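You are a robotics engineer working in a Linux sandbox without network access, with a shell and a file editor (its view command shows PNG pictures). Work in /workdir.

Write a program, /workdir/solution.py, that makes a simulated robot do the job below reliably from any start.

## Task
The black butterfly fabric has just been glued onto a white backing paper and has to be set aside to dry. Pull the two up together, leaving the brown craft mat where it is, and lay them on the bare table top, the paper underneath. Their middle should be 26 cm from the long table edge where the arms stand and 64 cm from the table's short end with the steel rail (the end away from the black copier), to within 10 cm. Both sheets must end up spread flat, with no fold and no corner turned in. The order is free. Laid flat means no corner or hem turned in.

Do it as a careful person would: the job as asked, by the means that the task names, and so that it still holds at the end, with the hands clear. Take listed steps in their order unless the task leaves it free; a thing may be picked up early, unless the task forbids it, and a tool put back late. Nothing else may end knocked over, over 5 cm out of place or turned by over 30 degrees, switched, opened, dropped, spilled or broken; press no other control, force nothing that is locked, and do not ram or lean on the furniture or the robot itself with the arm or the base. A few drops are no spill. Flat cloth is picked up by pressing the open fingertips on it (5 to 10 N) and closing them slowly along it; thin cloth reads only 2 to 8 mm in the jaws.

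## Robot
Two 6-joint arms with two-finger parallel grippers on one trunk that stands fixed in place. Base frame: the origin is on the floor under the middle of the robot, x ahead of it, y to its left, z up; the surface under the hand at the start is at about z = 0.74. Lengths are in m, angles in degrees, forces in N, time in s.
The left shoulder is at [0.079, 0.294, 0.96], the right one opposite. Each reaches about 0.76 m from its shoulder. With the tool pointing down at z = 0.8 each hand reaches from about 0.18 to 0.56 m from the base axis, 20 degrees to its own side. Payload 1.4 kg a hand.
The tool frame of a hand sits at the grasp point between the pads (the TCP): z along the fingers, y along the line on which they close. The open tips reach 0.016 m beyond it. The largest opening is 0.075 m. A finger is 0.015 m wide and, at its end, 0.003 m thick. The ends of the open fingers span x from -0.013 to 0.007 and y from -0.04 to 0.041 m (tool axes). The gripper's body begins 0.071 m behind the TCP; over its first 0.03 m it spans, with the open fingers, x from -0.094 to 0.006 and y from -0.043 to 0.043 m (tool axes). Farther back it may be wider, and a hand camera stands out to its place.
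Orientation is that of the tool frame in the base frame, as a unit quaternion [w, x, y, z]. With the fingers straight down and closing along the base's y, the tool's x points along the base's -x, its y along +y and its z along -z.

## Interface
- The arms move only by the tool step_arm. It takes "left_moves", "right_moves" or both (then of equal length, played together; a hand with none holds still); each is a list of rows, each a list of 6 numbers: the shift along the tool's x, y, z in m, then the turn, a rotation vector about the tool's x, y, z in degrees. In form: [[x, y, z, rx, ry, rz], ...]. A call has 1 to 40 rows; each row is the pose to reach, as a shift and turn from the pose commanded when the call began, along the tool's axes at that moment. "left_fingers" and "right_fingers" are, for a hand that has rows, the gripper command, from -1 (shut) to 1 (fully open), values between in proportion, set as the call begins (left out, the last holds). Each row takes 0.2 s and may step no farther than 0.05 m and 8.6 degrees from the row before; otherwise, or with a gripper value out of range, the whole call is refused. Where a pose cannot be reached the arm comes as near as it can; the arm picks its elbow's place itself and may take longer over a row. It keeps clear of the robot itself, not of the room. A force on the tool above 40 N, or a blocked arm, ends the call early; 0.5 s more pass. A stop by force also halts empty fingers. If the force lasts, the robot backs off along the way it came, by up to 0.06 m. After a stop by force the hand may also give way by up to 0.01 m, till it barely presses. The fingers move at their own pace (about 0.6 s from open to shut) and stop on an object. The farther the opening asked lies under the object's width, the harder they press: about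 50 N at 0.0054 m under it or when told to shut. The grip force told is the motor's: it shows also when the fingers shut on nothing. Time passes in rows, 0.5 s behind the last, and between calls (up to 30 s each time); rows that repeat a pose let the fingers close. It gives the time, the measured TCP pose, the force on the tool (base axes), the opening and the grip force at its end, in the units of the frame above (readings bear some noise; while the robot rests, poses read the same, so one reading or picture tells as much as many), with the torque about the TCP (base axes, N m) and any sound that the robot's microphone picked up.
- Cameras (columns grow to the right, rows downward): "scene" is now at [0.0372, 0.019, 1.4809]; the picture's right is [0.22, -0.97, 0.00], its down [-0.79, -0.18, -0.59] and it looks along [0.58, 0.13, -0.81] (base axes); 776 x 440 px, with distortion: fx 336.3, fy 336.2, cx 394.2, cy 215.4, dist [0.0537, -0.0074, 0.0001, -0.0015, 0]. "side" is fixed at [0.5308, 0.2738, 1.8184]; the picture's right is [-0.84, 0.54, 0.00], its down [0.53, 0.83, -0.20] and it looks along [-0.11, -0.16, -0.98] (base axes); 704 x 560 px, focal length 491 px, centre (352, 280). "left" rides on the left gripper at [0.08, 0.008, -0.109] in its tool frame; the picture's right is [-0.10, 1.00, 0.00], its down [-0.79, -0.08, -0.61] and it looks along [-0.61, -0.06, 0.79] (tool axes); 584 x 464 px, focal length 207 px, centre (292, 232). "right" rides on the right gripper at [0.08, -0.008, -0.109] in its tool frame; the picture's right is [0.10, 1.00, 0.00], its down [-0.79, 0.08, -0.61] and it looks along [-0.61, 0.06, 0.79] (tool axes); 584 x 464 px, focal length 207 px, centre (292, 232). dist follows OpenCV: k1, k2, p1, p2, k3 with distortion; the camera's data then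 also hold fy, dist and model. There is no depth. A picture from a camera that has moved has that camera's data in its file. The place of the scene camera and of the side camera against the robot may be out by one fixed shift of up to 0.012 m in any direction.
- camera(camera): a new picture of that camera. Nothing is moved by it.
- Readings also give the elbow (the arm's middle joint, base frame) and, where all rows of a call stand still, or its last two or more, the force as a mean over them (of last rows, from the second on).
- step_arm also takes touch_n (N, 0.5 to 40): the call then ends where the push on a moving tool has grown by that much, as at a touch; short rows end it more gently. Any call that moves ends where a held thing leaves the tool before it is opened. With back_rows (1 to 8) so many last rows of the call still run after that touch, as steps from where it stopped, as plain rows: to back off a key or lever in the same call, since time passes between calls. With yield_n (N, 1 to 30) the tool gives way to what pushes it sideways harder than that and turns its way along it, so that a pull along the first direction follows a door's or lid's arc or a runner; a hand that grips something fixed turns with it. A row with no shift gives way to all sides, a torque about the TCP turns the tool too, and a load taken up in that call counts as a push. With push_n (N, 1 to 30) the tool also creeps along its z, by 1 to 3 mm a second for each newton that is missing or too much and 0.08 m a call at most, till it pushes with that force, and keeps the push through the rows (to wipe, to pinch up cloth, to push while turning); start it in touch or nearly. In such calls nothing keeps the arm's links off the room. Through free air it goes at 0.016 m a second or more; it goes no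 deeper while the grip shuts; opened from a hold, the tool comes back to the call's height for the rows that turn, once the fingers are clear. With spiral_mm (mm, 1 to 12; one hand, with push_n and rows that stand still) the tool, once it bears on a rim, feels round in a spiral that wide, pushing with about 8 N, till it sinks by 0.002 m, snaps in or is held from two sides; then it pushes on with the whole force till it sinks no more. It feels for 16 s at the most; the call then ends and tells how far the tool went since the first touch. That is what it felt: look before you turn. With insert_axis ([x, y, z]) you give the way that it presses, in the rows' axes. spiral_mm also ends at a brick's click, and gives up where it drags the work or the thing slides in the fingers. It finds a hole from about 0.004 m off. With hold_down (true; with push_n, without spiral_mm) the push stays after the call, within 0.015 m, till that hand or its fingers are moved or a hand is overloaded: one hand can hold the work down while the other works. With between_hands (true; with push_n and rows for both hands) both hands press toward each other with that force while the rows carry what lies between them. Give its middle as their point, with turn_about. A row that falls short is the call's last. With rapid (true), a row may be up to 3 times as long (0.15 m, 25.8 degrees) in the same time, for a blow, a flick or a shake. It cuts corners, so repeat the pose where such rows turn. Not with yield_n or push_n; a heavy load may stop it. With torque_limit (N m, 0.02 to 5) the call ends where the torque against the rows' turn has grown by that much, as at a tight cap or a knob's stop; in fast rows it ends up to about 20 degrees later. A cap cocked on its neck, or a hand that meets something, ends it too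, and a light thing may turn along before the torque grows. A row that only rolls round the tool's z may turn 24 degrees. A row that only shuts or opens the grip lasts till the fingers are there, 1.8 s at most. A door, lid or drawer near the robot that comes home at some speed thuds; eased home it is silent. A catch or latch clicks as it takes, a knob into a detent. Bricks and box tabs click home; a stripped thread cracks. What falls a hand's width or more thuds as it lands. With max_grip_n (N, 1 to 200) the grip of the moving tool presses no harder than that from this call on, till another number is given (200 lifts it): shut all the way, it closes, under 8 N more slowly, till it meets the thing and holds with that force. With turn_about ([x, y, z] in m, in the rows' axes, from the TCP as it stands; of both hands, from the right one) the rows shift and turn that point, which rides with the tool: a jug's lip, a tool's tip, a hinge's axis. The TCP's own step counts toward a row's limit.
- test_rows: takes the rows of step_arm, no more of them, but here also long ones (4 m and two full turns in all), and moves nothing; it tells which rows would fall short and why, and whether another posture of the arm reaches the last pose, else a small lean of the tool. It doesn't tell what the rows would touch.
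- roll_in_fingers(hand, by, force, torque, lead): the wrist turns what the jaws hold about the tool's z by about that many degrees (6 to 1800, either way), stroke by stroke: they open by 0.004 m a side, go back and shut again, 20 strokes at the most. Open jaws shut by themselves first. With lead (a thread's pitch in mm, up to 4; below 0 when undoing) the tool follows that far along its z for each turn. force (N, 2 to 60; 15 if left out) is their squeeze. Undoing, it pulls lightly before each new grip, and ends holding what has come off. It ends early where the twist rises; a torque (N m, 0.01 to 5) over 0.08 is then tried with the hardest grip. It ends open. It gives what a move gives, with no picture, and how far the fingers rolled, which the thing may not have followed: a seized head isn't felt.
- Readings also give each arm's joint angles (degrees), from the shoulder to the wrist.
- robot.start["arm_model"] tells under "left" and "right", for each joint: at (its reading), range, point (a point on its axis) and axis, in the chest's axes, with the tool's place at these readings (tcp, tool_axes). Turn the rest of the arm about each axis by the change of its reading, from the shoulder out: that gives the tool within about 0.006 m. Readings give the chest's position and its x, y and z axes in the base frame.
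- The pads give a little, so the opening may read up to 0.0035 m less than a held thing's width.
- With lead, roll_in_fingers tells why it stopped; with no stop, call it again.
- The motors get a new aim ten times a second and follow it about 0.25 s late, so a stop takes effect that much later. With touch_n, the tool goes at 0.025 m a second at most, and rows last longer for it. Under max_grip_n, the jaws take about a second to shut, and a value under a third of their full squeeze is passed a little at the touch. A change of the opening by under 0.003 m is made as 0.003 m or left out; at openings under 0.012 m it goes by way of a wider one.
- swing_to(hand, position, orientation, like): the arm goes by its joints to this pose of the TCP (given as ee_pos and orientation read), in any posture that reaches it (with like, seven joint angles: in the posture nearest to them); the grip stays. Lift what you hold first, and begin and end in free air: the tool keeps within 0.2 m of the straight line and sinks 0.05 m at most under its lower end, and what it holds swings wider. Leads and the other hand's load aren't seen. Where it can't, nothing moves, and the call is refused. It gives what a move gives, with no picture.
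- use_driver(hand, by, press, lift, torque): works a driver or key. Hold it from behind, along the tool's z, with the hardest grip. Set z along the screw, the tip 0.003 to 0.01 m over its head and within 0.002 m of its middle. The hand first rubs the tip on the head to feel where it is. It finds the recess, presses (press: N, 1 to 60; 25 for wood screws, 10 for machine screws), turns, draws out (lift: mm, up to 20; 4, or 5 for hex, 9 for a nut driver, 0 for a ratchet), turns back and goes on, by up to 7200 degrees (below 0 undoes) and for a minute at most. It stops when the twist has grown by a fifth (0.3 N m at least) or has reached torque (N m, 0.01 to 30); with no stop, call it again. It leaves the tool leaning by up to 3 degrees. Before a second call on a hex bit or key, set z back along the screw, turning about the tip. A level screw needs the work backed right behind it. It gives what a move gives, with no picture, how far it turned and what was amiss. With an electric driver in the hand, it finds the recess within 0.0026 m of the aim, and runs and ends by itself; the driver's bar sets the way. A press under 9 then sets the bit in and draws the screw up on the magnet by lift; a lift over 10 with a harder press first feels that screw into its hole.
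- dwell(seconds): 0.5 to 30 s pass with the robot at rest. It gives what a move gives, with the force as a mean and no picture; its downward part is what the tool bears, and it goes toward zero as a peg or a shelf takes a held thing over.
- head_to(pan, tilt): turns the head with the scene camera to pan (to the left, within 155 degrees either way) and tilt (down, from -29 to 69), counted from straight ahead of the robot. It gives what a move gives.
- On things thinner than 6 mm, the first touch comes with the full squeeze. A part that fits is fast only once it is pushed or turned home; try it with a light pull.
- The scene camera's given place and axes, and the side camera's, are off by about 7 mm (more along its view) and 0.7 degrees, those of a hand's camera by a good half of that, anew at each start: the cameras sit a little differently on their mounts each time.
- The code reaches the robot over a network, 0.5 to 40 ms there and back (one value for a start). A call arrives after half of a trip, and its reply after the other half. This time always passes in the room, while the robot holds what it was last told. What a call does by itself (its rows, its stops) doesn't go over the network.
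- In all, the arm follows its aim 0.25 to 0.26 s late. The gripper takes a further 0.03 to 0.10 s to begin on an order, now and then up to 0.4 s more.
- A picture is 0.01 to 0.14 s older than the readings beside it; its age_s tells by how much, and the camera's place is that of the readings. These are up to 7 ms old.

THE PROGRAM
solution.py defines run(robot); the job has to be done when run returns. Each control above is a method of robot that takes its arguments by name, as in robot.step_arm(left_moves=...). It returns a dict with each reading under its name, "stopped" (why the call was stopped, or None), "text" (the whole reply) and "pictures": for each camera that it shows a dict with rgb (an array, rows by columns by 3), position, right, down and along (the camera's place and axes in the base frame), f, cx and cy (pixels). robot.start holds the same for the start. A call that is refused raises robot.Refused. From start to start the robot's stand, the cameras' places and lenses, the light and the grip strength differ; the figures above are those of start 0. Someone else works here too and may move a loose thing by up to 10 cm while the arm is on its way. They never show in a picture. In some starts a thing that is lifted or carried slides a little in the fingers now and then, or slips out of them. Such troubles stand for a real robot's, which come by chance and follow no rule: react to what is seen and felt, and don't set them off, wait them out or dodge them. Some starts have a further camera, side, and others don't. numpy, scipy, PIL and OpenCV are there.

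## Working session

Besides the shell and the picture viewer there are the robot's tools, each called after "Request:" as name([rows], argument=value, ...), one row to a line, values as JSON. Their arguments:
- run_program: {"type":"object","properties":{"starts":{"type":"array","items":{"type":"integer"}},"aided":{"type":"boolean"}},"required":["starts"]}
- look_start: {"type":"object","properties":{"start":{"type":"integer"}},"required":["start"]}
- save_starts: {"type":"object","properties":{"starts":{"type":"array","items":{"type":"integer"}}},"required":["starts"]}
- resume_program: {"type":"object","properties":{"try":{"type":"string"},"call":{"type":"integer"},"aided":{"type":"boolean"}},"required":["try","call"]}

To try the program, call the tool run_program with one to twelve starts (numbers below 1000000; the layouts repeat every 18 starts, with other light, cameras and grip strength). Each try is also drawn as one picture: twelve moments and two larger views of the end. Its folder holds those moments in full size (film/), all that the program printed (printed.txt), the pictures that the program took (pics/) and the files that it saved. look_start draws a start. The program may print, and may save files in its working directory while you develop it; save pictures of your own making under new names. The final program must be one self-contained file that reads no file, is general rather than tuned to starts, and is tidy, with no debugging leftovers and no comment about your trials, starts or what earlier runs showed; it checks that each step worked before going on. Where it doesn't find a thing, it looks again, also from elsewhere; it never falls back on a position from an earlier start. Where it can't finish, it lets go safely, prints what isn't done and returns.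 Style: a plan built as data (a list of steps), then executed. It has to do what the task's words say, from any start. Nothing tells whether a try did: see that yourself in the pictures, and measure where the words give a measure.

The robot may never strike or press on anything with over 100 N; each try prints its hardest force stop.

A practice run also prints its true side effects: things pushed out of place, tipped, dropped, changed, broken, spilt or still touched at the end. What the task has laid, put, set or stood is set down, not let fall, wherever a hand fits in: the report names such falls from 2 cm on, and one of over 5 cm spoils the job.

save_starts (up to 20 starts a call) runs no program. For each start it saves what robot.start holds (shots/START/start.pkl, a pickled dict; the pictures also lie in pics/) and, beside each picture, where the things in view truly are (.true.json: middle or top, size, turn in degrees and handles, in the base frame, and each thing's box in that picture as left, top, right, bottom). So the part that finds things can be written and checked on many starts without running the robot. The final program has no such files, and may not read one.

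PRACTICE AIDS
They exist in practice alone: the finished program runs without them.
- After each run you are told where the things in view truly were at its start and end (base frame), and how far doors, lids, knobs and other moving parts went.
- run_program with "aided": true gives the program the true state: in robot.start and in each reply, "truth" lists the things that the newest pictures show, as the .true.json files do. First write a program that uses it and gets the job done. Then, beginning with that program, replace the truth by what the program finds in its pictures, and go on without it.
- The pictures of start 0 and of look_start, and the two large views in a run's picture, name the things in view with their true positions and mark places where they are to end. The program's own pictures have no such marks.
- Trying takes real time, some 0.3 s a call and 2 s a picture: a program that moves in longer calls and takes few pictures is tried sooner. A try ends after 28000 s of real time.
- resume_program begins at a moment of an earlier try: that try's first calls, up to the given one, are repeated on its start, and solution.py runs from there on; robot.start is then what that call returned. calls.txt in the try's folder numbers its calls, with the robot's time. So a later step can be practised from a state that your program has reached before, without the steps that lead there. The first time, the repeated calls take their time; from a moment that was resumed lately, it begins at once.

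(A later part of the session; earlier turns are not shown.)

View /tmp/m0.png

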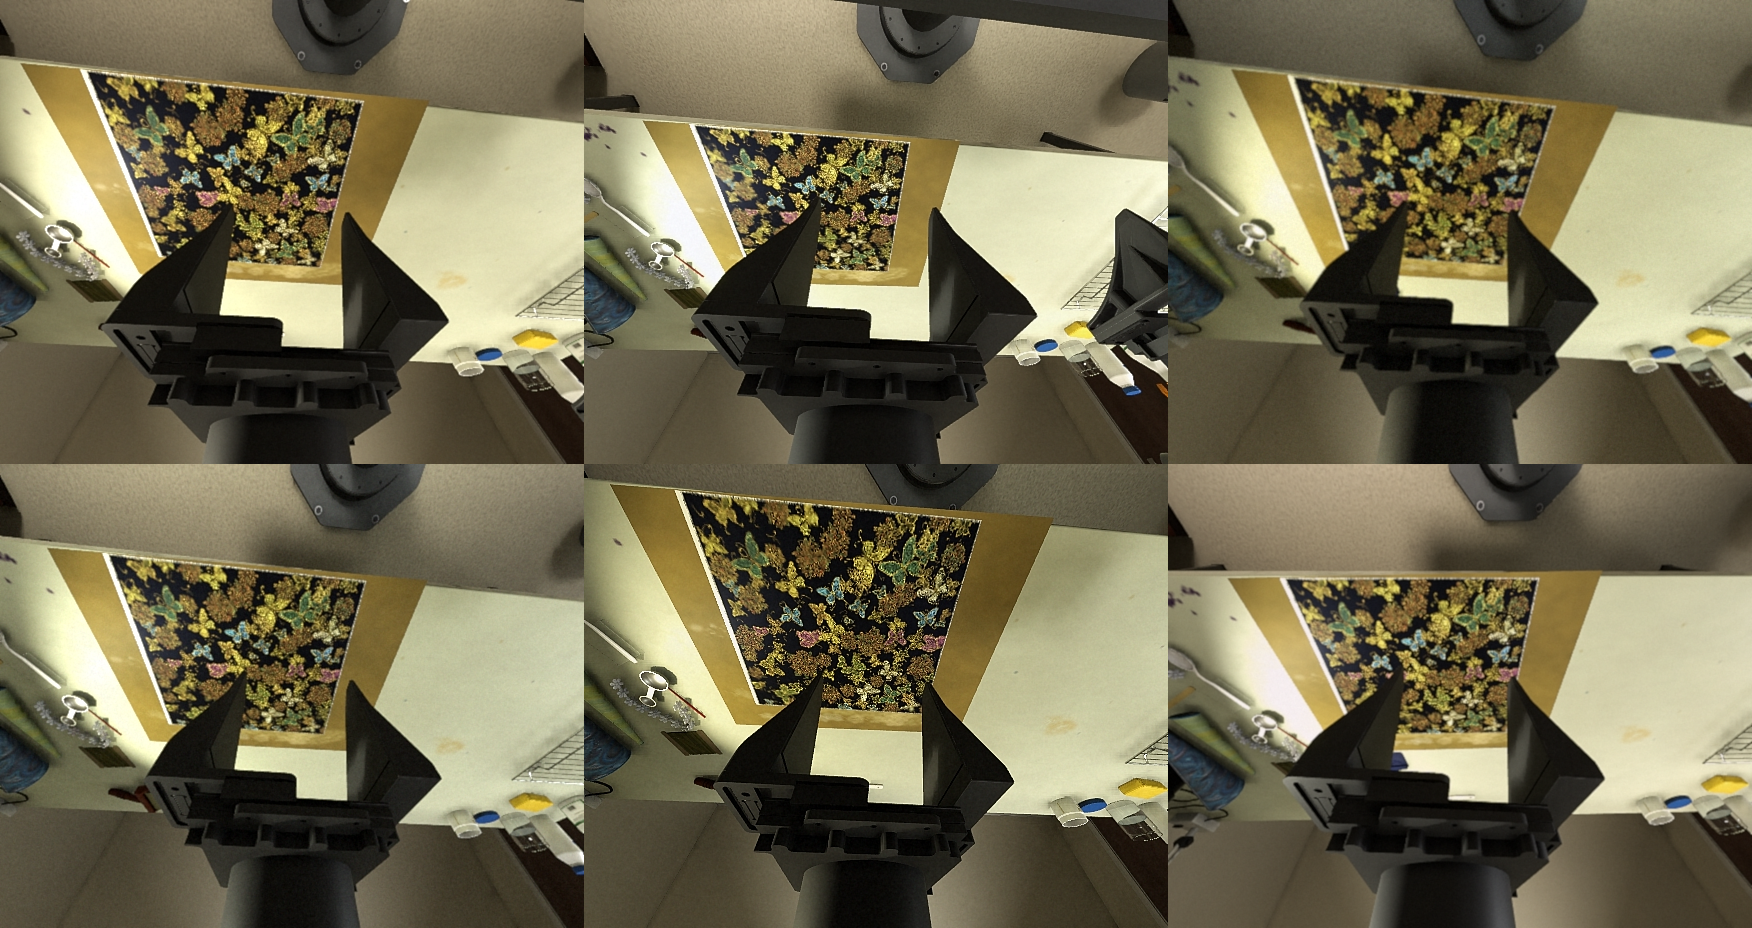

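View /tmp/m1.png

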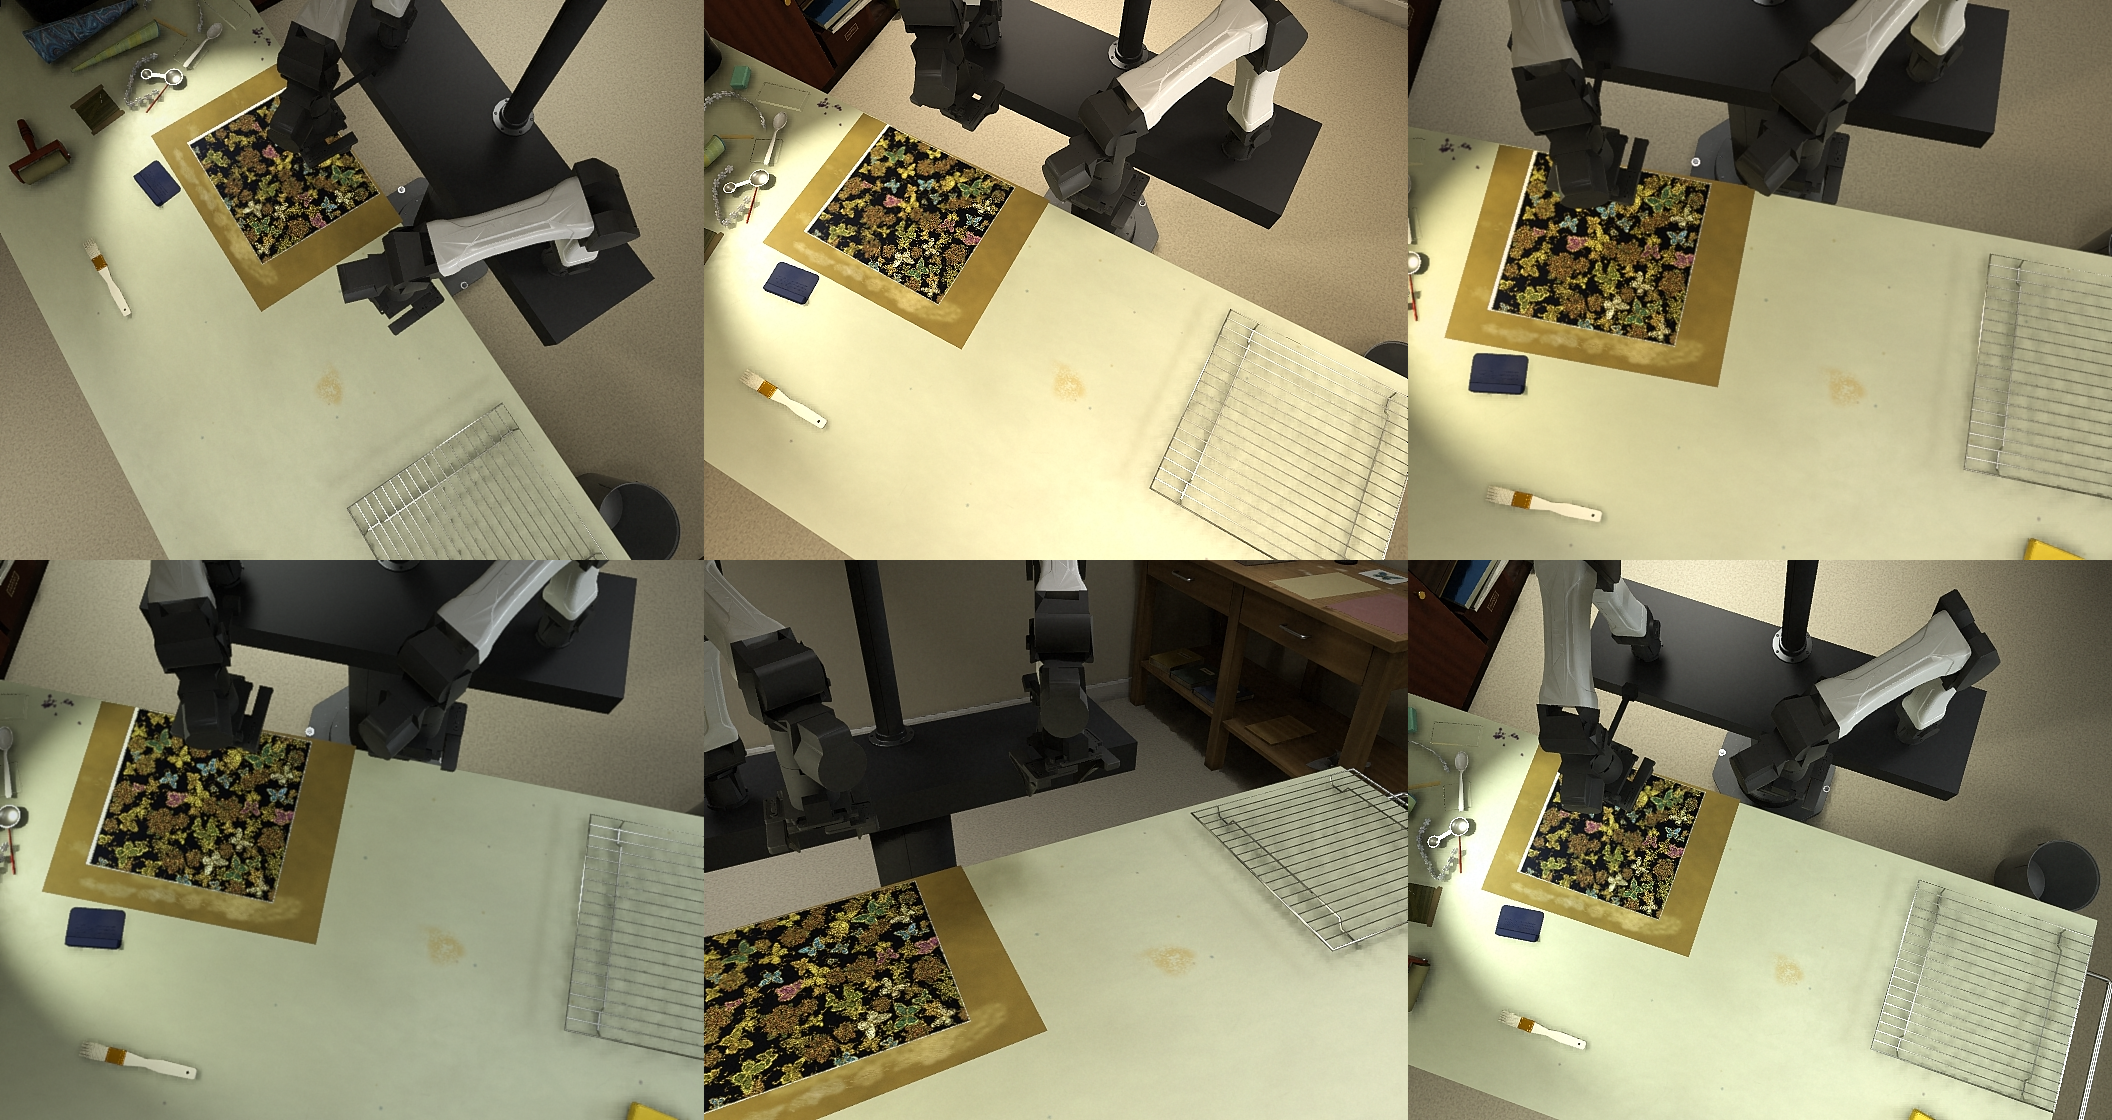

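```bash
mkdir -p /workdir/dev; cd /workdir/dev; cat > lib.py <<'EOF'
import numpy as np, json
from scipy.spatial.transform import Rotation as Rot, Slerp
from PIL import Image
DOWN = np.array([[-1.,0,0],[0,1,0],[0,0,-1]])
def RZ(d): return Rot.from_euler('z',d,degrees=True).as_matrix()
def RY(d): return Rot.from_euler('y',d,degrees=True).as_matrix()
def RX(d): return Rot.from_euler('x',d,degrees=True).as_matrix()
class Bot:
    def __init__(s, robot):
        s.r=robot; s.last=robot.start; s.n=0
    def pose(s,h):
        q=s.last[h+'_orientation']
        return np.array(s.last[h+'_ee_pos'],float), Rot.from_quat([q[1],q[2],q[3],q[0]]).as_matrix()
    def log(s,tag,rep,full=False):
        s.last={**s.last,**rep}
        if full: print('##',tag,rep['text']); return
        t=f"## {tag} t={rep.get('time_s')} stop={rep.get('stopped')}"
        for h in ('left','right'):
            p,R=s.pose(h)
            t+=f"\n     {h} p={p.round(4).tolist()} z={R[:,2].round(3).tolist()} y={R[:,1].round(3).tolist()} F={s.last[h+'_ft_force']} w={s.last[h+'_grip_width']} g={s.last[h+'_grip_force']}"
        extra=[l for l in rep['text'].split('\n') if not l.startswith(('time_s','left_','right_','chest','head'))]
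        print(t, extra if extra else '')
    def move(s, tag='', left=None, right=None, step=0.04, turn=8.0, hold=0, full=False, **kw):
        goals={h:g for h,g in (('left',left),('right',right)) if g is not None}
        d={}; n=1
        for h,g in goals.items():
            p,R=s.pose(h)
            gp,gR=g
            dp=np.zeros(3) if gp is None else R.T@(np.array(gp)-p)
            dr=np.zeros(3) if gR is None else Rot.from_matrix(R.T@gR).as_rotvec(degrees=True)
            d[h]=np.r_[dp,dr]
            n=max(n,int(np.ceil(np.linalg.norm(dp)/step)),int(np.ceil(np.linalg.norm(dr)/turn)))
        n=min(n,40-hold)
        for h in d:
            kw[h+'_moves']=[(d[h]*min(1,(i+1)/n)).tolist() for i in range(n+hold)]
        rep=s.r.step_arm(**kw); s.log(tag,rep,full); return rep
    def rel(s, tag='', left=None, right=None, **kw):
        g={}
        for h,v in (('left',left),('right',right)):
            if v is not None: g[h]=(s.pose(h)[0]+np.array(v),None)
        return s.move(tag,**g,**kw)
    def snap(s,tag,cams=('scene','side')):
        out={}
        for c in cams:
            try: rep=s.r.camera(camera=c)
            except s.r.Refused as e: print('refused',c,e); continue
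            out[c]=rep['pictures'][c]
            Image.fromarray(out[c]['rgb']).save(f'x{s.n:02d}_{tag}_{c}.png')
            json.dump({k:(v.tolist() if hasattr(v,'tolist') else v) for k,v in out[c].items() if k!='rgb'},open(f'x{s.n:02d}_{tag}_{c}.json','w'))
            if 'truth' in rep and c==cams[0]:
                for th in rep['truth']:
                    if 'own_corners' in th: print('    T',tag,th['name'],th['centre'],th['own_corners'],'top',th['top_z'],'open',th['lies_open'])
        s.n+=1
        return out
EOF
cat > e1.py <<'EOF'
def run(robot):
    b=Bot(robot)
    print(robot.start.get('truth'))
    b.move('park',left=([0.25,0.5,1.0],DOWN),right=([0.2,-0.5,1.0],DOWN),full=True)
    b.log('head',robot.head_to(pan=0,tilt=58),True)
    b.snap('clear')
    b.log('head',robot.head_to(pan=35,tilt=50))
    b.snap('clear2',('scene',))
    b.log('head',robot.head_to(pan=0,tilt=58))
    b.move('above',right=([0.41,-0.10,0.80],DOWN),left=([0.40,0.2,0.82],RZ(-90)@RY(-40)@DOWN))
    b.move('above',right=([0.41,-0.10,0.775],DOWN),hold=1)
    b.snap('above',('scene','right','left'))
    b.rel('touch',right=[0,0,-0.04],step=0.004,touch_n=4,full=True)
    b.rel('push',right=[0,0,0],hold=5,push_n=6,full=True)
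    for f in (0.6,0.2,-0.2,-0.6,-1):
        b.rel(f'close{f}',right=[0,0,0],hold=1,push_n=6,right_fingers=f)
    b.snap('closed',('scene','right','left'))
    b.rel('lift',right=[0,0,0.04],step=0.01)
    b.snap('lift1',('scene','right','left','side'))
    b.rel('lift',right=[0,0,0.06],step=0.01)
    b.snap('lift2',('scene','right','left','side'))
EOF
cat lib.py e1.py > ../solution.py
```

```text
(no output)
```

Request:
run_program(starts=[0], aided=true)

```text
start 0: the program ran to its end; ended at 25 s after 32 calls; force stops 0; side effects: none; picture: runs/002_start0/film.png
truly, at the start (base frame, m): backing paper middle [0.41, -0.216, 0.74], its own corners [[0.567, -0.042, 0.74], [0.253, -0.042, 0.74], [0.253, -0.39, 0.74], [0.567, -0.39, 0.74]], 100% lying open; craft table gluing end top [0.51, 0.26, 0.74], turned 180.0 degrees; butterfly fabric middle [0.41, -0.213, 0.741], its own corners [[0.567, -0.042, 0.741], [0.253, -0.042, 0.741], [0.253, -0.384, 0.741], [0.567, -0.384, 0.741]], 100% lying open; craft mat middle [0.438, -0.205, 0.74], its own corners [[0.623, 0.048, 0.74], [0.245, 0.042, 0.74], [0.253, -0.458, 0.74], [0.631, -0.452, 0.74]], 100% lying open
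truly, at the end (base frame, m): backing paper middle [0.41, -0.235, 0.74], its own corners [[0.566, -0.059, 0.74], [0.252, -0.062, 0.74], [0.255, -0.41, 0.74], [0.569, -0.407, 0.74]], 100% lying open; craft table gluing end top [0.51, 0.26, 0.74], turned 180.0 degrees; butterfly fabric middle [0.41, -0.232, 0.741], its own corners [[0.566, -0.059, 0.741], [0.252, -0.062, 0.741], [0.255, -0.404, 0.741], [0.569, -0.401, 0.741]], 100% lying open; craft mat middle [0.438, -0.223, 0.74], its own corners [[0.62, 0.032, 0.74], [0.243, 0.022, 0.74], [0.256, -0.478, 0.74], [0.634, -0.468, 0.74]], 100% lying open; glue spreader middle [0.673, -0.338, 0.744], turned -172.0 degrees
truly, parts that move: lace daisy turns from -100 (shut) to 100 (open) degrees: 0 at the start, 0 to 0 on the way, 0 at the end; lace daisy turns from -100 (shut) to 100 (open) degrees: 0 at the start, 0 to 0 on the way, 0 at the end; lace daisy turns from -100 (shut) to 100 (open) degrees: -0 at the start, -0 to -0 on the way, -0 at the end; lace daisy turns from -100 (shut) to 100 (open) degrees: 0 at the start, 0 to 0 on the way, 0 at the end; lace daisy turns from -100 (shut) to 100 (open) degrees: 0 at the start, 0 to 0 on the way, 0 at the end; lace daisy turns from -100 (shut) to 100 (open) degrees: -0 at the start, -0 to -0 on the way, -0 at the end; lace daisy turns from -100 (shut) to 100 (open) degrees: -0 at the start, -0 to -0 on the way, -0 at the end
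=0.0145 g=0.1 ["right joints allow a turn about the tool's z of: [90.0, -150.0]"]
## close-1 t=20.5 stop=None
     left p=[0.3985, 0.1989, 0.8243] z=[0.004, -0.643, -0.765] y=[1.0, 0.004, 0.002] F=[-0.3, -0.1, 0.3] w=0.075 g=0.1
     right p=[0.4146, -0.0944, 0.7571] z=[0.008, 0.016, -1.0] y=[0.004, 1.0, 0.016] F=[0.0, 0.6, 9.2] w=0.0 g=34.2 ["right joints allow a turn about the tool's z of: [90.0, -150.0]"]
    T closed backing paper [0.412, -0.233, 0.74] [[0.568, -0.059, 0.74], [0.254, -0.06, 0.74], [0.255, -0.407, 0.74], [0.569, -0.407, 0.74]] top 0.741 open 1.0
    T closed butterfly fabric [0.412, -0.23, 0.741] [[0.568, -0.059, 0.741], [0.254, -0.06, 0.741], [0.255, -0.402, 0.741], [0.569, -0.401, 0.741]] top 0.742 open 1.0
    T closed craft mat [0.44, -0.222, 0.74] [[0.623, 0.032, 0.74], [0.246, 0.025, 0.74], [0.256, -0.475, 0.74], [0.634, -0.468, 0.74]] top 0.74 open 1.0
## lift t=22.5 stop=None
     left p=[0.3985, 0.1989, 0.8243] z=[0.004, -0.643, -0.765] y=[1.0, 0.004, 0.002] F=[0.5, 1.4, 0.1] w=0.075 g=0.1
     right p=[0.4053, -0.1004, 0.7676] z=[-0.028, -0.01, -1.0] y=[0.002, 1.0, -0.01] F=[0.6, -0.9, -2.7] w=0.0 g=33.6 ["right joints allow a turn about the tool's z of: [90.0, -150.0]"]
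    T lift1 backing paper [0.41, -0.235, 0.74] [[0.566, -0.059, 0.74], [0.252, -0.062, 0.74], [0.255, -0.41, 0.74], [0.569, -0.407, 0.74]] top 0.74 open 1.0
    T lift1 butterfly fabric [0.41, -0.232, 0.741] [[0.566, -0.059, 0.741], [0.252, -0.062, 0.741], [0.255, -0.404, 0.741], [0.569, -0.401, 0.741]] top 0.741 open 1.0
    T lift1 craft mat [0.438, -0.223, 0.74] [[0.62, 0.032, 0.74], [0.243, 0.022, 0.74], [0.256, -0.478, 0.74], [0.634, -0.468, 0.74]] top 0.74 open 1.0
## lift t=25.0 stop=None
     left p=[0.3985, 0.1989, 0.8243] z=[0.004, -0.643, -0.765] y=[1.0, 0.004, 0.002] F=[0.1, -0.4, 0.0] w=0.075 g=0.1
     right p=[0.4067, -0.1, 0.8285] z=[-0.022, -0.008, -1.0] y=[0.002, 1.0, -0.008] F=[0.3, -0.2, -1.8] w=0.0 g=34.5 ["right joints allow a turn about the tool's z of: [90.0, -150.0]"]
    T lift2 backing paper [0.41, -0.235, 0.74] [[0.566, -0.059, 0.74], [0.252, -0.062, 0.74], [0.255, -0.41, 0.74], [0.569, -0.407, 0.74]] top 0.74 open 1.0
    T lift2 butterfly fabric [0.41, -0.232, 0.741] [[0.566, -0.059, 0.741], [0.252, -0.062, 0.741], [0.255, -0.404, 0.741], [0.569, -0.401, 0.741]] top 0.741 open 1.0
    T lift2 craft mat [0.438, -0.223, 0.74] [[0.62, 0.032, 0.74], [0.243, 0.022, 0.74], [0.256, -0.478, 0.74], [0.634, -0.468, 0.74]] top 0.74 open 1.0
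```

```bash
cd /workdir; ls runs/002_start0 runs/002_start0/*/; cat runs/002_start0/printed.txt | cut -c1-400; cat runs/002_start0/calls.txt
```

```text
runs/002_start0:
calls.txt
film
film.png
pics
printed.txt
solution.py
x00_clear_scene.json
x00_clear_scene.png
x00_clear_side.json
x00_clear_side.png
x01_clear2_scene.json
x01_clear2_scene.png
x02_above_left.json
x02_above_left.png
x02_above_right.json
x02_above_right.png
x02_above_scene.json
x02_above_scene.png
x03_closed_left.json
x03_closed_left.png
x03_closed_right.json
x03_closed_right.png
x03_closed_scene.json
x03_closed_scene.png
x04_lift1_left.json
x04_lift1_left.png
x04_lift1_right.json
x04_lift1_right.png
x04_lift1_scene.json
x04_lift1_scene.png
x04_lift1_side.json
x04_lift1_side.png
x05_lift2_left.json
x05_lift2_left.png
x05_lift2_right.json
x05_lift2_right.png
x05_lift2_scene.json
x05_lift2_scene.png
x05_lift2_side.json
x05_lift2_side.png

runs/002_start0/film/:
00_0s.png
01_4s.png
02_6s.png
03_6s.png
04_11s.png
05_11s.png
06_17s.png
07_21s.png
08_23s.png
09_23s.png
10_25s.png
11_25s.png

runs/002_start0/pics/:
000_left.json
000_left.png
000_right.json
000_right.png
000_scene.json
000_scene.png
000_side.json
000_side.png
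003_scene.json
003_scene.png
004_side.json
004_side.png
006_scene.json
006_scene.png
011_scene.json
011_scene.png
012_right.json
012_right.png
013_left.json
013_left.png
022_scene.json
022_scene.png
023_right.json
023_right.png
024_left.json
024_left.png
026_scene.json
026_scene.png
027_right.json
027_right.png
028_left.json
028_left.png
029_side.json
029_side.png
031_scene.json
031_scene.png
032_right.json
032_right.png
033_left.json
033_left.png
034_side.json
034_side.png
[{'name': 'backing paper', 'centre': [0.41, -0.216, 0.74], 'corners': [[0.253, -0.39, 0.74], [0.567, -0.39, 0.74], [0.567, -0.042, 0.74], [0.253, -0.042, 0.74]], 'top_z': 0.74, 'own_corners': [[0.567, -0.042, 0.74], [0.253, -0.042, 0.74], [0.253, -0.39, 0.74], [0.567, -0.39, 0.74]], 'lies_open': 1.0}, {'name': 'craft table gluing end', 'top': [0.51, 0.26, 0.74], 'size': [0.46, 0.38], 'yaw': 180.0}
## park time_s: 2.5
left_ee_pos: [0.2488, 0.5006, 0.9989]
left_orientation: [0.0, -0.002, 1.0, 0.004]
left_ft_force: [-2.4, -4.0, -2.9]
left_ft_torque: [0.09, 0.01, 0.02]
left_grip_width: 0.075
left_grip_force: 0.1
left_joint angles: [-40.6, 7.5, 0.0, 92.3, 79.9, 90.4, -40.4]
left_elbow: [0.1011, 0.335, 1.2221]
right_ee_pos: [0.1993, -0.4993, 0.9998]
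right_orientation: [-0.003, 0.003, 1.0, -0.005]
right_ft_force: [-2.3, 3.4, -4.2]
right_ft_torque: [-0.1, 0.01, -0.08]
right_grip_width: 0.075
right_grip_force: 0.1
right_joint angles: [-47.0, -0.4, 0.0, 100.5, 79.6, 90.7, -46.7]
right_elbow: [0.072, -0.3131, 1.224]
left joints allow a turn about the tool's z of: [70.0, -170.0]
right joints allow a turn about the tool's z of: [180.0, -70.0]
chest position: [0.0001, -0.0001, 0.9599]
chest axes: [[1.0, 0.0, 0.0], [0.0, 1.0, 0.0], [0.0, 0.0, 1.0]]
head pan, tilt: [12.9, 53.8]
## head time_s: 3.7
left_ee_pos: [0.2488, 0.5008, 0.999]
left_orientation: [0.0, -0.003, 1.0, 0.004]
left_ft_force: [-2.7, -2.8, -2.3]
left_ft_torque: [0.05, 0.03, 0.04]
left_grip_width: 0.075
left_grip_force: 0.0
left_joint angles: [-40.6, 7.5, 0.0, 92.3, 79.8, 90.4, -40.3]
left_elbow: [0.1011, 0.335, 1.2221]
right_ee_pos: [0.1994, -0.4995, 0.9999]
right_orientation: [-0.003, 0.004, 1.0, -0.006]
right_ft_force: [-2.3, 2.3, -2.2]
right_ft_torque: [-0.07, 0.03, 0.0]
right_grip_width: 0.075
right_grip_force: 0.0
right_joint angles: [-47.1, -0.4, 0.0, 100.5, 79.6, 90.7, -46.7]
right_elbow: [0.072, -0.3131, 1.224]
chest position: [0.0001, -0.0001, 0.9599]
chest axes: [[1.0, 0.0, 0.0], [0.0, 1.0, 0.0], [0.0, 0.0, 1.0]]
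head pan, tilt: [0.0, 58.0]
    T clear backing paper [0.41, -0.216, 0.74] [[0.567, -0.042, 0.74], [0.253, -0.042, 0.74], [0.253, -0.39, 0.74], [0.567, -0.39, 0.74]] top 0.74 open 1.0
    T clear butterfly fabric [0.41, -0.213, 0.741] [[0.567, -0.042, 0.741], [0.253, -0.042, 0.741], [0.253, -0.384, 0.741], [0.567, -0.384, 0.741]] top 0.741 open 1.0
## head t=5.5 stop=None
     left p=[0.2489, 0.5009, 0.999] z=[0.002, 0.008, -1.0] y=[-0.006, 1.0, 0.008] F=[-2.4, -2.8, -2.2] w=0.075 g=0.1
     right p=[0.1992, -0.4998, 0.9999] z=[-0.006, -0.012, -1.0] y=[0.004, 1.0, -0.012] F=[-1.2, 2.3, -2.0] w=0.075 g=0.2 
    T clear2 backing paper [0.41, -0.216, 0.74] [[0.567, -0.042, 0.74], [0.253, -0.042, 0.74], [0.253, -0.39, 0.74], [0.567, -0.39, 0.74]] top 0.74 open 1.0
    T clear2 butterfly fabric [0.41, -0.213, 0.741] [[0.567, -0.042, 0.741], [0.253, -0.042, 0.741], [0.253, -0.384, 0.741], [0.567, -0.384, 0.741]] top 0.741 open 1.0
## head t=7.2 stop=None
     left p=[0.2489, 0.5009, 0.999] z=[0.002, 0.008, -1.0] y=[-0.006, 1.0, 0.008] F=[-2.4, -2.9, -0.9] w=0.075 g=0.1
     right p=[0.1992, -0.4998, 1.0] z=[-0.006, -0.012, -1.0] y=[0.004, 1.0, -0.012] F=[-2.1, 3.1, -1.6] w=0.075 g=0.0 
## above t=10.4 stop=None
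     left p=[0.3971, 0.1986, 0.8241] z=[-0.001, -0.643, -0.766] y=[1.0, 0.003, -0.004] F=[0.4, 0.7, 0.2] w=0.075 g=0.1
     right p=[0.4091, -0.0975, 0.8085] z=[0.008, 0.02, -1.0] y=[-0.006, 1.0, 0.02] F=[-8.7, -5.1, 0.6] w=0.075 g=0.1 ["left joints allow a turn about the tool's z of: [30.0, -210.0]", "right joints allow a turn about the tool's z of: [90.0, -150.0]"]
## above t=11.3 stop=None
     left p=[0.3984, 0.1987, 0.8243] z=[0.004, -0.643, -0.765] y=[1.0, 0.004, 0.002] F=[-1.9, -1.2, -0.1] w=0.075 g=0.1
     right p=[0.4114, -0.0986, 0.7768] z=[0.002, -0.0, -1.0] y=[0.002, 1.0, 0.0] F=[1.4, -0.1, -0.7] w=0.075 g=0.1 ["right joints allow a turn about the tool's z of: [90.0, -150.0]"]
    T above backing paper [0.41, -0.216, 0.74] [[0.567, -0.042, 0.74], [0.253, -0.042, 0.74], [0.253, -0.39, 0.74], [0.567, -0.39, 0.74]] top 0.74 open 1.0
    T above butterfly fabric [0.41, -0.213, 0.741] [[0.567, -0.042, 0.741], [0.253, -0.042, 0.741], [0.253, -0.384, 0.741], [0.567, -0.384, 0.741]] top 0.741 open 1.0
    T above craft mat [0.438, -0.205, 0.74] [[0.623, 0.048, 0.74], [0.245, 0.042, 0.74], [0.253, -0.458, 0.74], [0.631, -0.452, 0.74]] top 0.74 open 1.0
## touch time_s: 13.0
left_ee_pos: [0.3985, 0.199, 0.8244]
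left_orientation: [0.243, 0.663, 0.665, -0.241]
left_ft_force: [0.7, -0.1, -0.3]
left_ft_torque: [0.0, 0.01, 0.0]
left_grip_width: 0.075
left_grip_force: 0.2
left_joint angles: [4.7, 24.3, 0.0, 115.0, 36.5, 50.1, -83.6]
left_elbow: [0.1879, 0.289, 1.2008]
right_ee_pos: [0.4108, -0.0992, 0.7698]
right_orientation: [-0.003, 0.002, 1.0, -0.001]
right_ft_force: [2.2, 0.5, -0.8]
right_ft_torque: [0.02, 0.05, 0.01]
right_grip_width: 0.075
right_grip_force: 0.0
right_joint angles: [26.9, 50.0, 0.0, 82.2, 48.2, 90.0, 27.1]
right_elbow: [0.2578, -0.1989, 1.1301]
right joints allow a turn about the tool's z of: [90.0, -150.0]
chest position: [0.0001, -0.0001, 0.9599]
chest axes: [[1.0, 0.0, 0.0], [0.0, 1.0, 0.0], [0.0, 0.0, 1.0]]
head pan, tilt: [0.0, 58.1]
stopped in row 3 (right hand): the force on the tool changed by as much as was asked; the commanded pose now lies on the row's line, as far along as the tool got
## push time_s: 14.7
left_ee_pos: [0.3985, 0.199, 0.8243]
left_orientation: [0.243, 0.663, 0.665, -0.241]
left_ft_force: [-0.5, 0.0, -0.3]
left_mean force: [-0.31, 0.18, 0.24]
left_ft_torque: [-0.02, -0.02, 0.01]
left_grip_width: 0.075
left_grip_force: 0.0
left_joint angles: [4.7, 24.3, 0.0, 115.0, 36.5, 50.1, -83.7]
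left_elbow: [0.1879, 0.289, 1.2008]
right_ee_pos: [0.4128, -0.0976, 0.7591]
right_orientation: [0.002, 0.001, 1.0, -0.001]
right_ft_force: [-2.0, -1.5, 2.1]
right_mean force: [-1.69, -1.07, 1.7]
right_ft_torque: [-0.02, 0.02, 0.03]
right_grip_width: 0.075
right_grip_force: 0.2
right_joint angles: [27.1, 51.3, 0.0, 82.2, 46.3, 90.2, 27.2]
right_elbow: [0.2609, -0.197, 1.1249]
right joints allow a turn about the tool's z of: [90.0, -150.0]
chest position: [0.0001, -0.0001, 0.9599]
chest axes: [[1.0, 0.0, 0.0], [0.0, 1.0, 0.0], [0.0, 0.0, 1.0]]
head pan, tilt: [0.0, 58.1]
## close0.6 t=15.8 stop=None
     left p=[0.3985, 0.199, 0.8243] z=[0.004, -0.643, -0.765] y=[1.0, 0.004, 0.002] F=[-0.1, 1.0, -0.2] w=0.075 g=0.1
     right p=[0.4131, -0.0978, 0.7583] z=[0.004, -0.002, -1.0] y=[0.002, 1.0, -0.002] F=[-1.3, -0.3, 4.3] w=0.06 g=0.1 ["right joints allow a turn about the tool's z of: [90.0, -150.0]"]
## close0.2 t=16.9 stop=None
     left p=[0.3985, 0.199, 0.8243] z=[0.004, -0.643, -0.765] y=[1.0, 0.004, 0.002] F=[-1.1, 0.4, 0.7] w=0.075 g=0.0
     right p=[0.4134, -0.0975, 0.7576] z=[0.004, 0.002, -1.0] y=[0.004, 1.0, 0.002] F=[-4.2, -2.1, 5.4] w=0.045 g=0.1 ["right joints allow a turn about the tool's z of: [90.0, -150.0]"]
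## close-0.2 t=18.1 stop=None
     left p=[0.3985, 0.199, 0.8243] z=[0.004, -0.643, -0.765] y=[1.0, 0.004, 0.002] F=[-0.1, 0.1, 0.0] w=0.075 g=0.1
     right p=[0.4144, -0.0961, 0.7573] z=[0.006, 0.01, -1.0] y=[0.004, 1.0, 0.01] F=[-1.9, -0.8, 6.7] w=0.03 g=0.5 ["right joints allow a turn about the tool's z of: [90.0, -150.0]"]
## close-0.6 t=19.4 stop=None
     left p=[0.3985, 0.1989, 0.8243] z=[0.004, -0.643, -0.765] y=[1.0, 0.004, 0.002] F=[0.1, 0.0, 0.2] w=0.075 g=0.1
     right p=[0.4145, -0.0945, 0.7572] z=[0.008, 0.016, -1.0] y=[0.002, 1.0, 0.016] F=[-0.5, -1.5, 8.5] w=0.0145 g=0.1 ["right joints allow a turn about the tool's z of: [90.0, -150.0]"]
## close-1 t=20.5 stop=None
     left p=[0.3985, 0.1989, 0.8243] z=[0.004, -0.643, -0.765] y=[1.0, 0.004, 0.002] F=[-0.3, -0.1, 0.3] w=0.075 g=0.1
     right p=[0.4146, -0.0944, 0.7571] z=[0.008, 0.016, -1.0] y=[0.004, 1.0, 0.016] F=[0.0, 0.6, 9.2] w=0.0 g=34.2 ["right joints allow a turn about the tool's z of: [90.0, -150.0]"]
    T closed backing paper [0.412, -0.233, 0.74] [[0.568, -0.059, 0.74], [0.254, -0.06, 0.74], [0.255, -0.407, 0.74], [0.569, -0.407, 0.74]] top 0.741 open 1.0
    T closed butterfly fabric [0.412, -0.23, 0.741] [[0.568, -0.059, 0.741], [0.254, -0.06, 0.741], [0.255, -0.402, 0.741], [0.569, -0.401, 0.741]] top 0.742 open 1.0
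    T closed craft mat [0.44, -0.222, 0.74] [[0.623, 0.032, 0.74], [0.246, 0.025, 0.74], [0.256, -0.475, 0.74], [0.634, -0.468, 0.74]] top 0.74 open 1.0
## lift t=22.5 stop=None
     left p=[0.3985, 0.1989, 0.8243] z=[0.004, -0.643, -0.765] y=[1.0, 0.004, 0.002] F=[0.5, 1.4, 0.1] w=0.075 g=0.1
     right p=[0.4053, -0.1004, 0.7676] z=[-0.028, -0.01, -1.0] y=[0.002, 1.0, -0.01] F=[0.6, -0.9, -2.7] w=0.0 g=33.6 ["right joints allow a turn about the tool's z of: [90.0, -150.0]"]
    T lift1 backing paper [0.41, -0.235, 0.74] [[0.566, -0.059, 0.74], [0.252, -0.062, 0.74], [0.255, -0.41, 0.74], [0.569, -0.407, 0.74]] top 0.74 open 1.0
    T lift1 butterfly fabric [0.41, -0.232, 0.741] [[0.566, -0.059, 0.741], [0.252, -0.062, 0.741], [0.255, -0.404, 0.741], [0.569, -0.401, 0.741]] top 0.741 open 1.0
    T lift1 craft mat [0.438, -0.223, 0.74] [[0.62, 0.032, 0.74], [0.243, 0.022, 0.74], [0.256, -0.478, 0.74], [0.634, -0.468, 0.74]] top 0.74 open 1.0
## lift t=25.0 stop=None
     left p=[0.3985, 0.1989, 0.8243] z=[0.004, -0.643, -0.765] y=[1.0, 0.004, 0.002] F=[0.1, -0.4, 0.0] w=0.075 g=0.1
     right p=[0.4067, -0.1, 0.8285] z=[-0.022, -0.008, -1.0] y=[0.002, 1.0, -0.008] F=[0.3, -0.2, -1.8] w=0.0 g=34.5 ["right joints allow a turn about the tool's z of: [90.0, -150.0]"]
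    T lift2 backing paper [0.41, -0.235, 0.74] [[0.566, -0.059, 0.74], [0.252, -0.062, 0.74], [0.255, -0.41, 0.74], [0.569, -0.407, 0.74]] top 0.74 open 1.0
    T lift2 butterfly fabric [0.41, -0.232, 0.741] [[0.566, -0.059, 0.741], [0.252, -0.062, 0.741], [0.255, -0.404, 0.741], [0.569, -0.401, 0.741]] top 0.741 open 1.0
    T lift2 craft mat [0.438, -0.223, 0.74] [[0.62, 0.032, 0.74], [0.243, 0.022, 0.74], [0.256, -0.478, 0.74], [0.634, -0.468, 0.74]] top 0.74 open 1.0
1 2.5 s step_arm
2 3.7 s head_to
3 3.7 s camera
4 3.9 s camera
5 5.5 s head_to
6 5.6 s camera
7 7.2 s head_to
8 10.4 s step_arm
9 11.3 s step_arm
10 11.3 s camera
11 11.5 s camera
12 11.7 s camera
13 13.0 s step_arm
14 14.7 s step_arm
15 15.8 s step_arm
16 16.9 s step_arm
17 18.1 s step_arm
18 19.4 s step_arm
19 20.5 s step_arm
20 20.5 s camera
21 20.7 s camera
22 20.9 s camera
23 22.5 s step_arm
24 22.5 s camera
25 22.8 s camera
26 22.9 s camera
27 23.1 s camera
28 25.0 s step_arm
29 25.0 s camera
30 25.2 s camera
31 25.3 s camera
32 25.5 s camera
```

View /workdir/runs/002_start0/film.png

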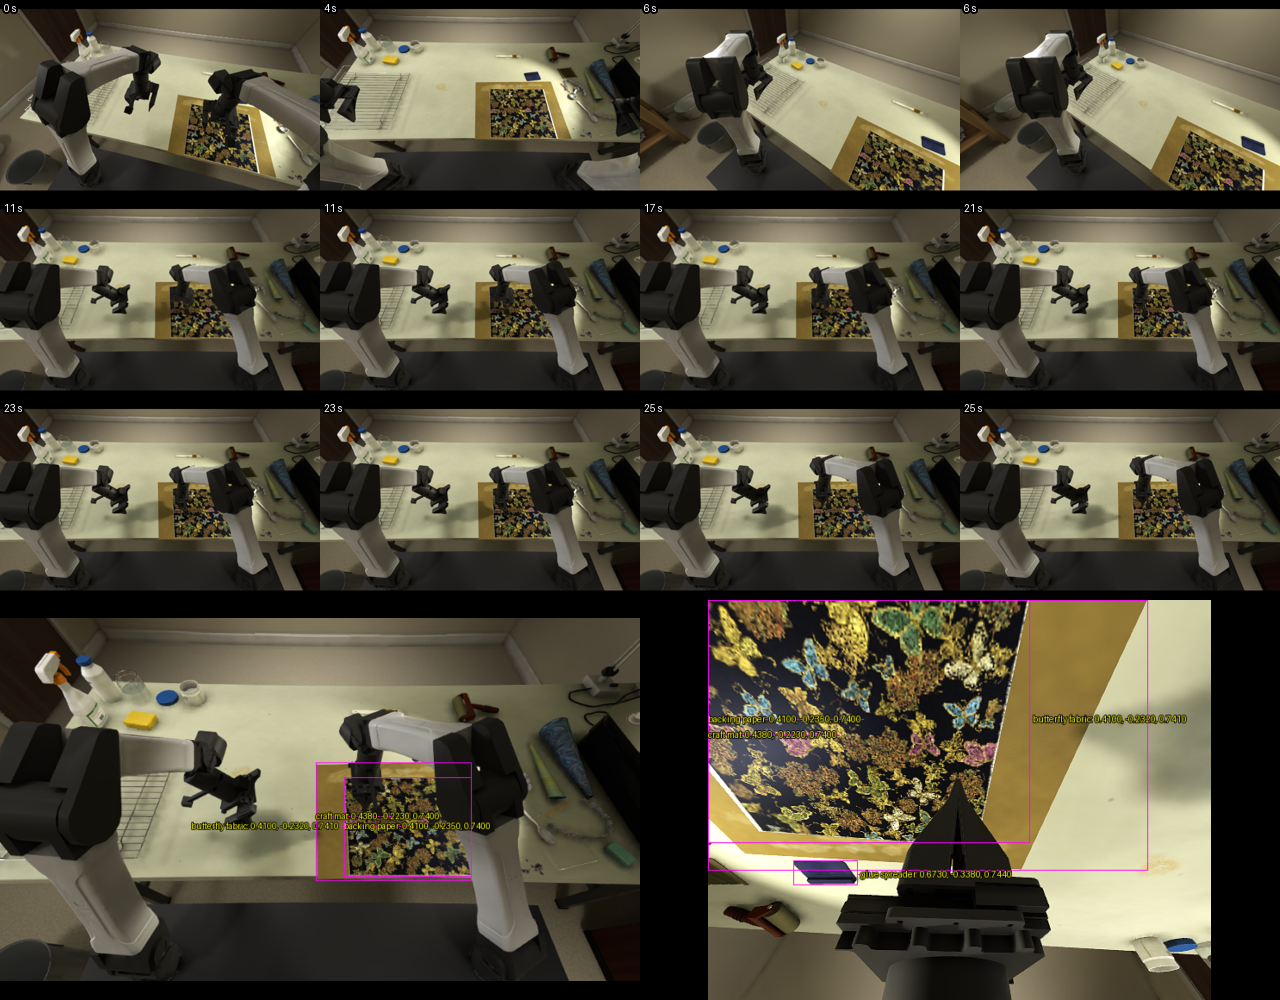

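```bash
cd /workdir; cat > dev/mont.py <<'EOF'
import sys,glob
from PIL import Image, ImageDraw
cols=int(sys.argv[1]); W=int(sys.argv[2]); fs=[]
for a in sys.argv[3:]: fs+=sorted(glob.glob(a))
ims=[Image.open(f).convert('RGB') for f in fs]
ims=[i.resize((W,int(i.height*W/i.width)),Image.LANCZOS) for i in ims]
H=max(i.height for i in ims)
M=Image.new('RGB',(W*cols,H*((len(ims)+cols-1)//cols)))
for k,(i,f) in enumerate(zip(ims,fs)):
    ImageDraw.Draw(i).text((4,4),'/'.join(f.split('/')[-2:]),fill=(255,0,255))
    M.paste(i,((k%cols)*W,(k//cols)*H))
M.save('/tmp/m.png')
EOF
python3 dev/mont.py 3 620 runs/002_start0/x00*.png runs/002_start0/x01*.png runs/002_start0/x02*.png runs/002_start0/x03*.png
```

```text
(no output)
```

View /tmp/m.png

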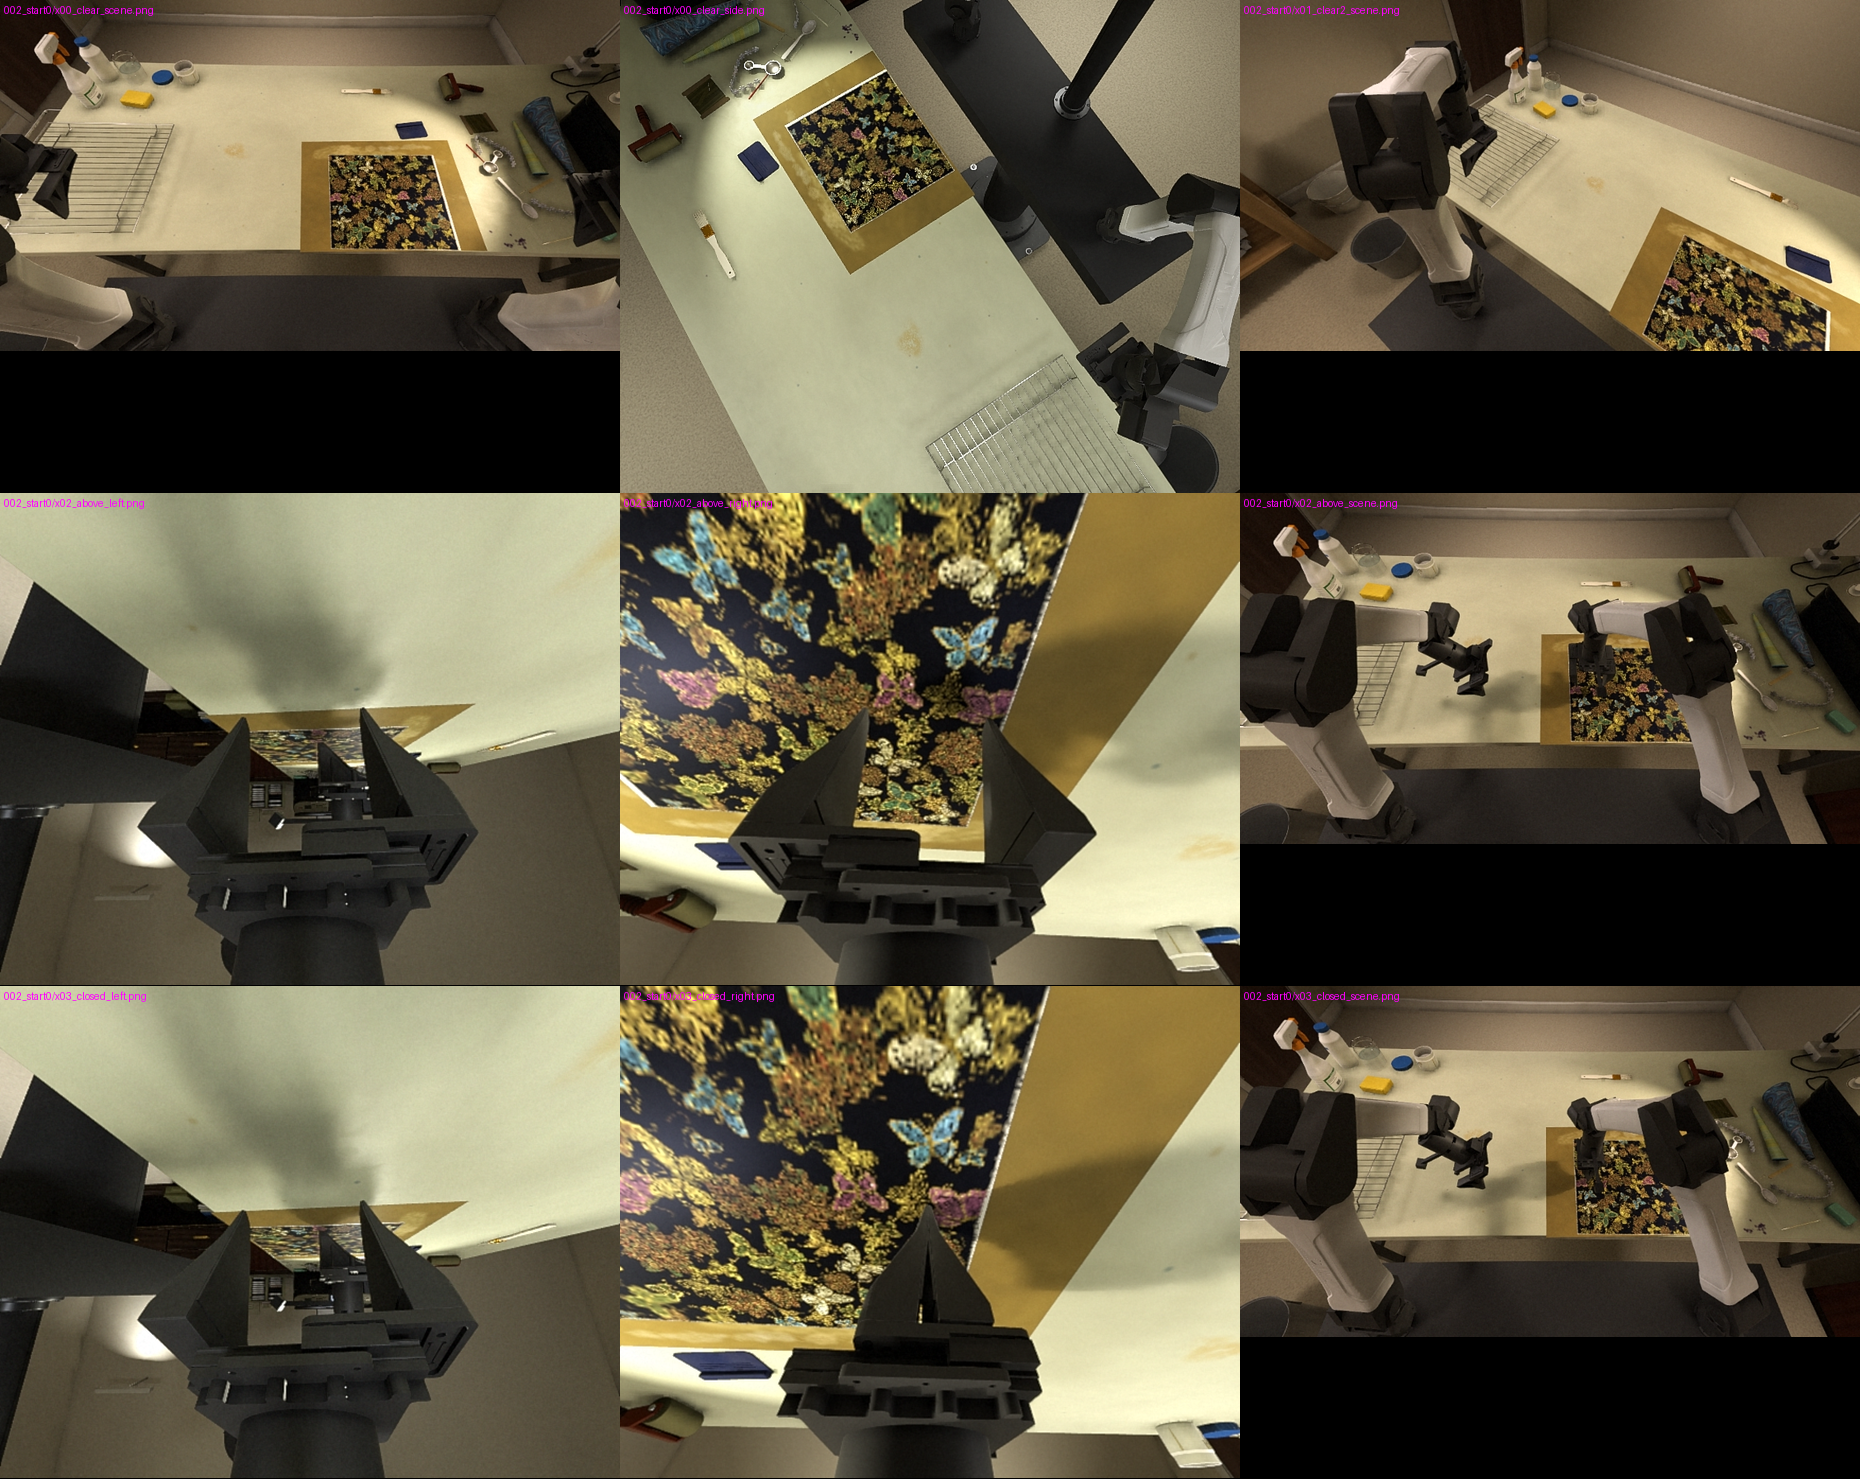

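```bash
cd /workdir/dev; cat > e2.py <<'EOF'
def run(robot):
    b=Bot(robot)
    robot.head_to(pan=-5,tilt=62)
    b.move('above',left=([0.36,-0.13,0.82],RZ(-45)@DOWN),right=([0.595,-0.30,0.82],RY(-25)@DOWN),left_fingers=-1,right_fingers=-1)
    b.move('above',left=([0.36,-0.15,0.772],RZ(-45)@DOWN),right=([0.59,-0.25,0.772],RY(-25)@DOWN),hold=1)
    b.snap('above',('scene','right','side'))
    b.rel('pushR',right=[0,0,0],hold=12,push_n=8,hold_down=True,full=True)
    b.rel('pushL',left=[0,0,0],hold=12,push_n=3,full=True)
    b.snap('pressed',('scene',))
    b.rel('slide',left=[-0.03,0,0],step=0.005,push_n=3)
    b.snap('slid1',('scene','side'))
    b.rel('slide',left=[-0.03,0,0],step=0.005,push_n=3)
    b.snap('slid2',('scene','side','left'))
    b.rel('up',left=[0,0,0.06],right=[0,0,0.06])
    b.move('look',left=([0.22,0.15,0.80],RZ(-90)@RY(-40)@DOWN),left_fingers=1)
    b.snap('look',('scene','side','left'))
EOF
cat lib.py e2.py > ../solution.py
```

```text
(no output)
```

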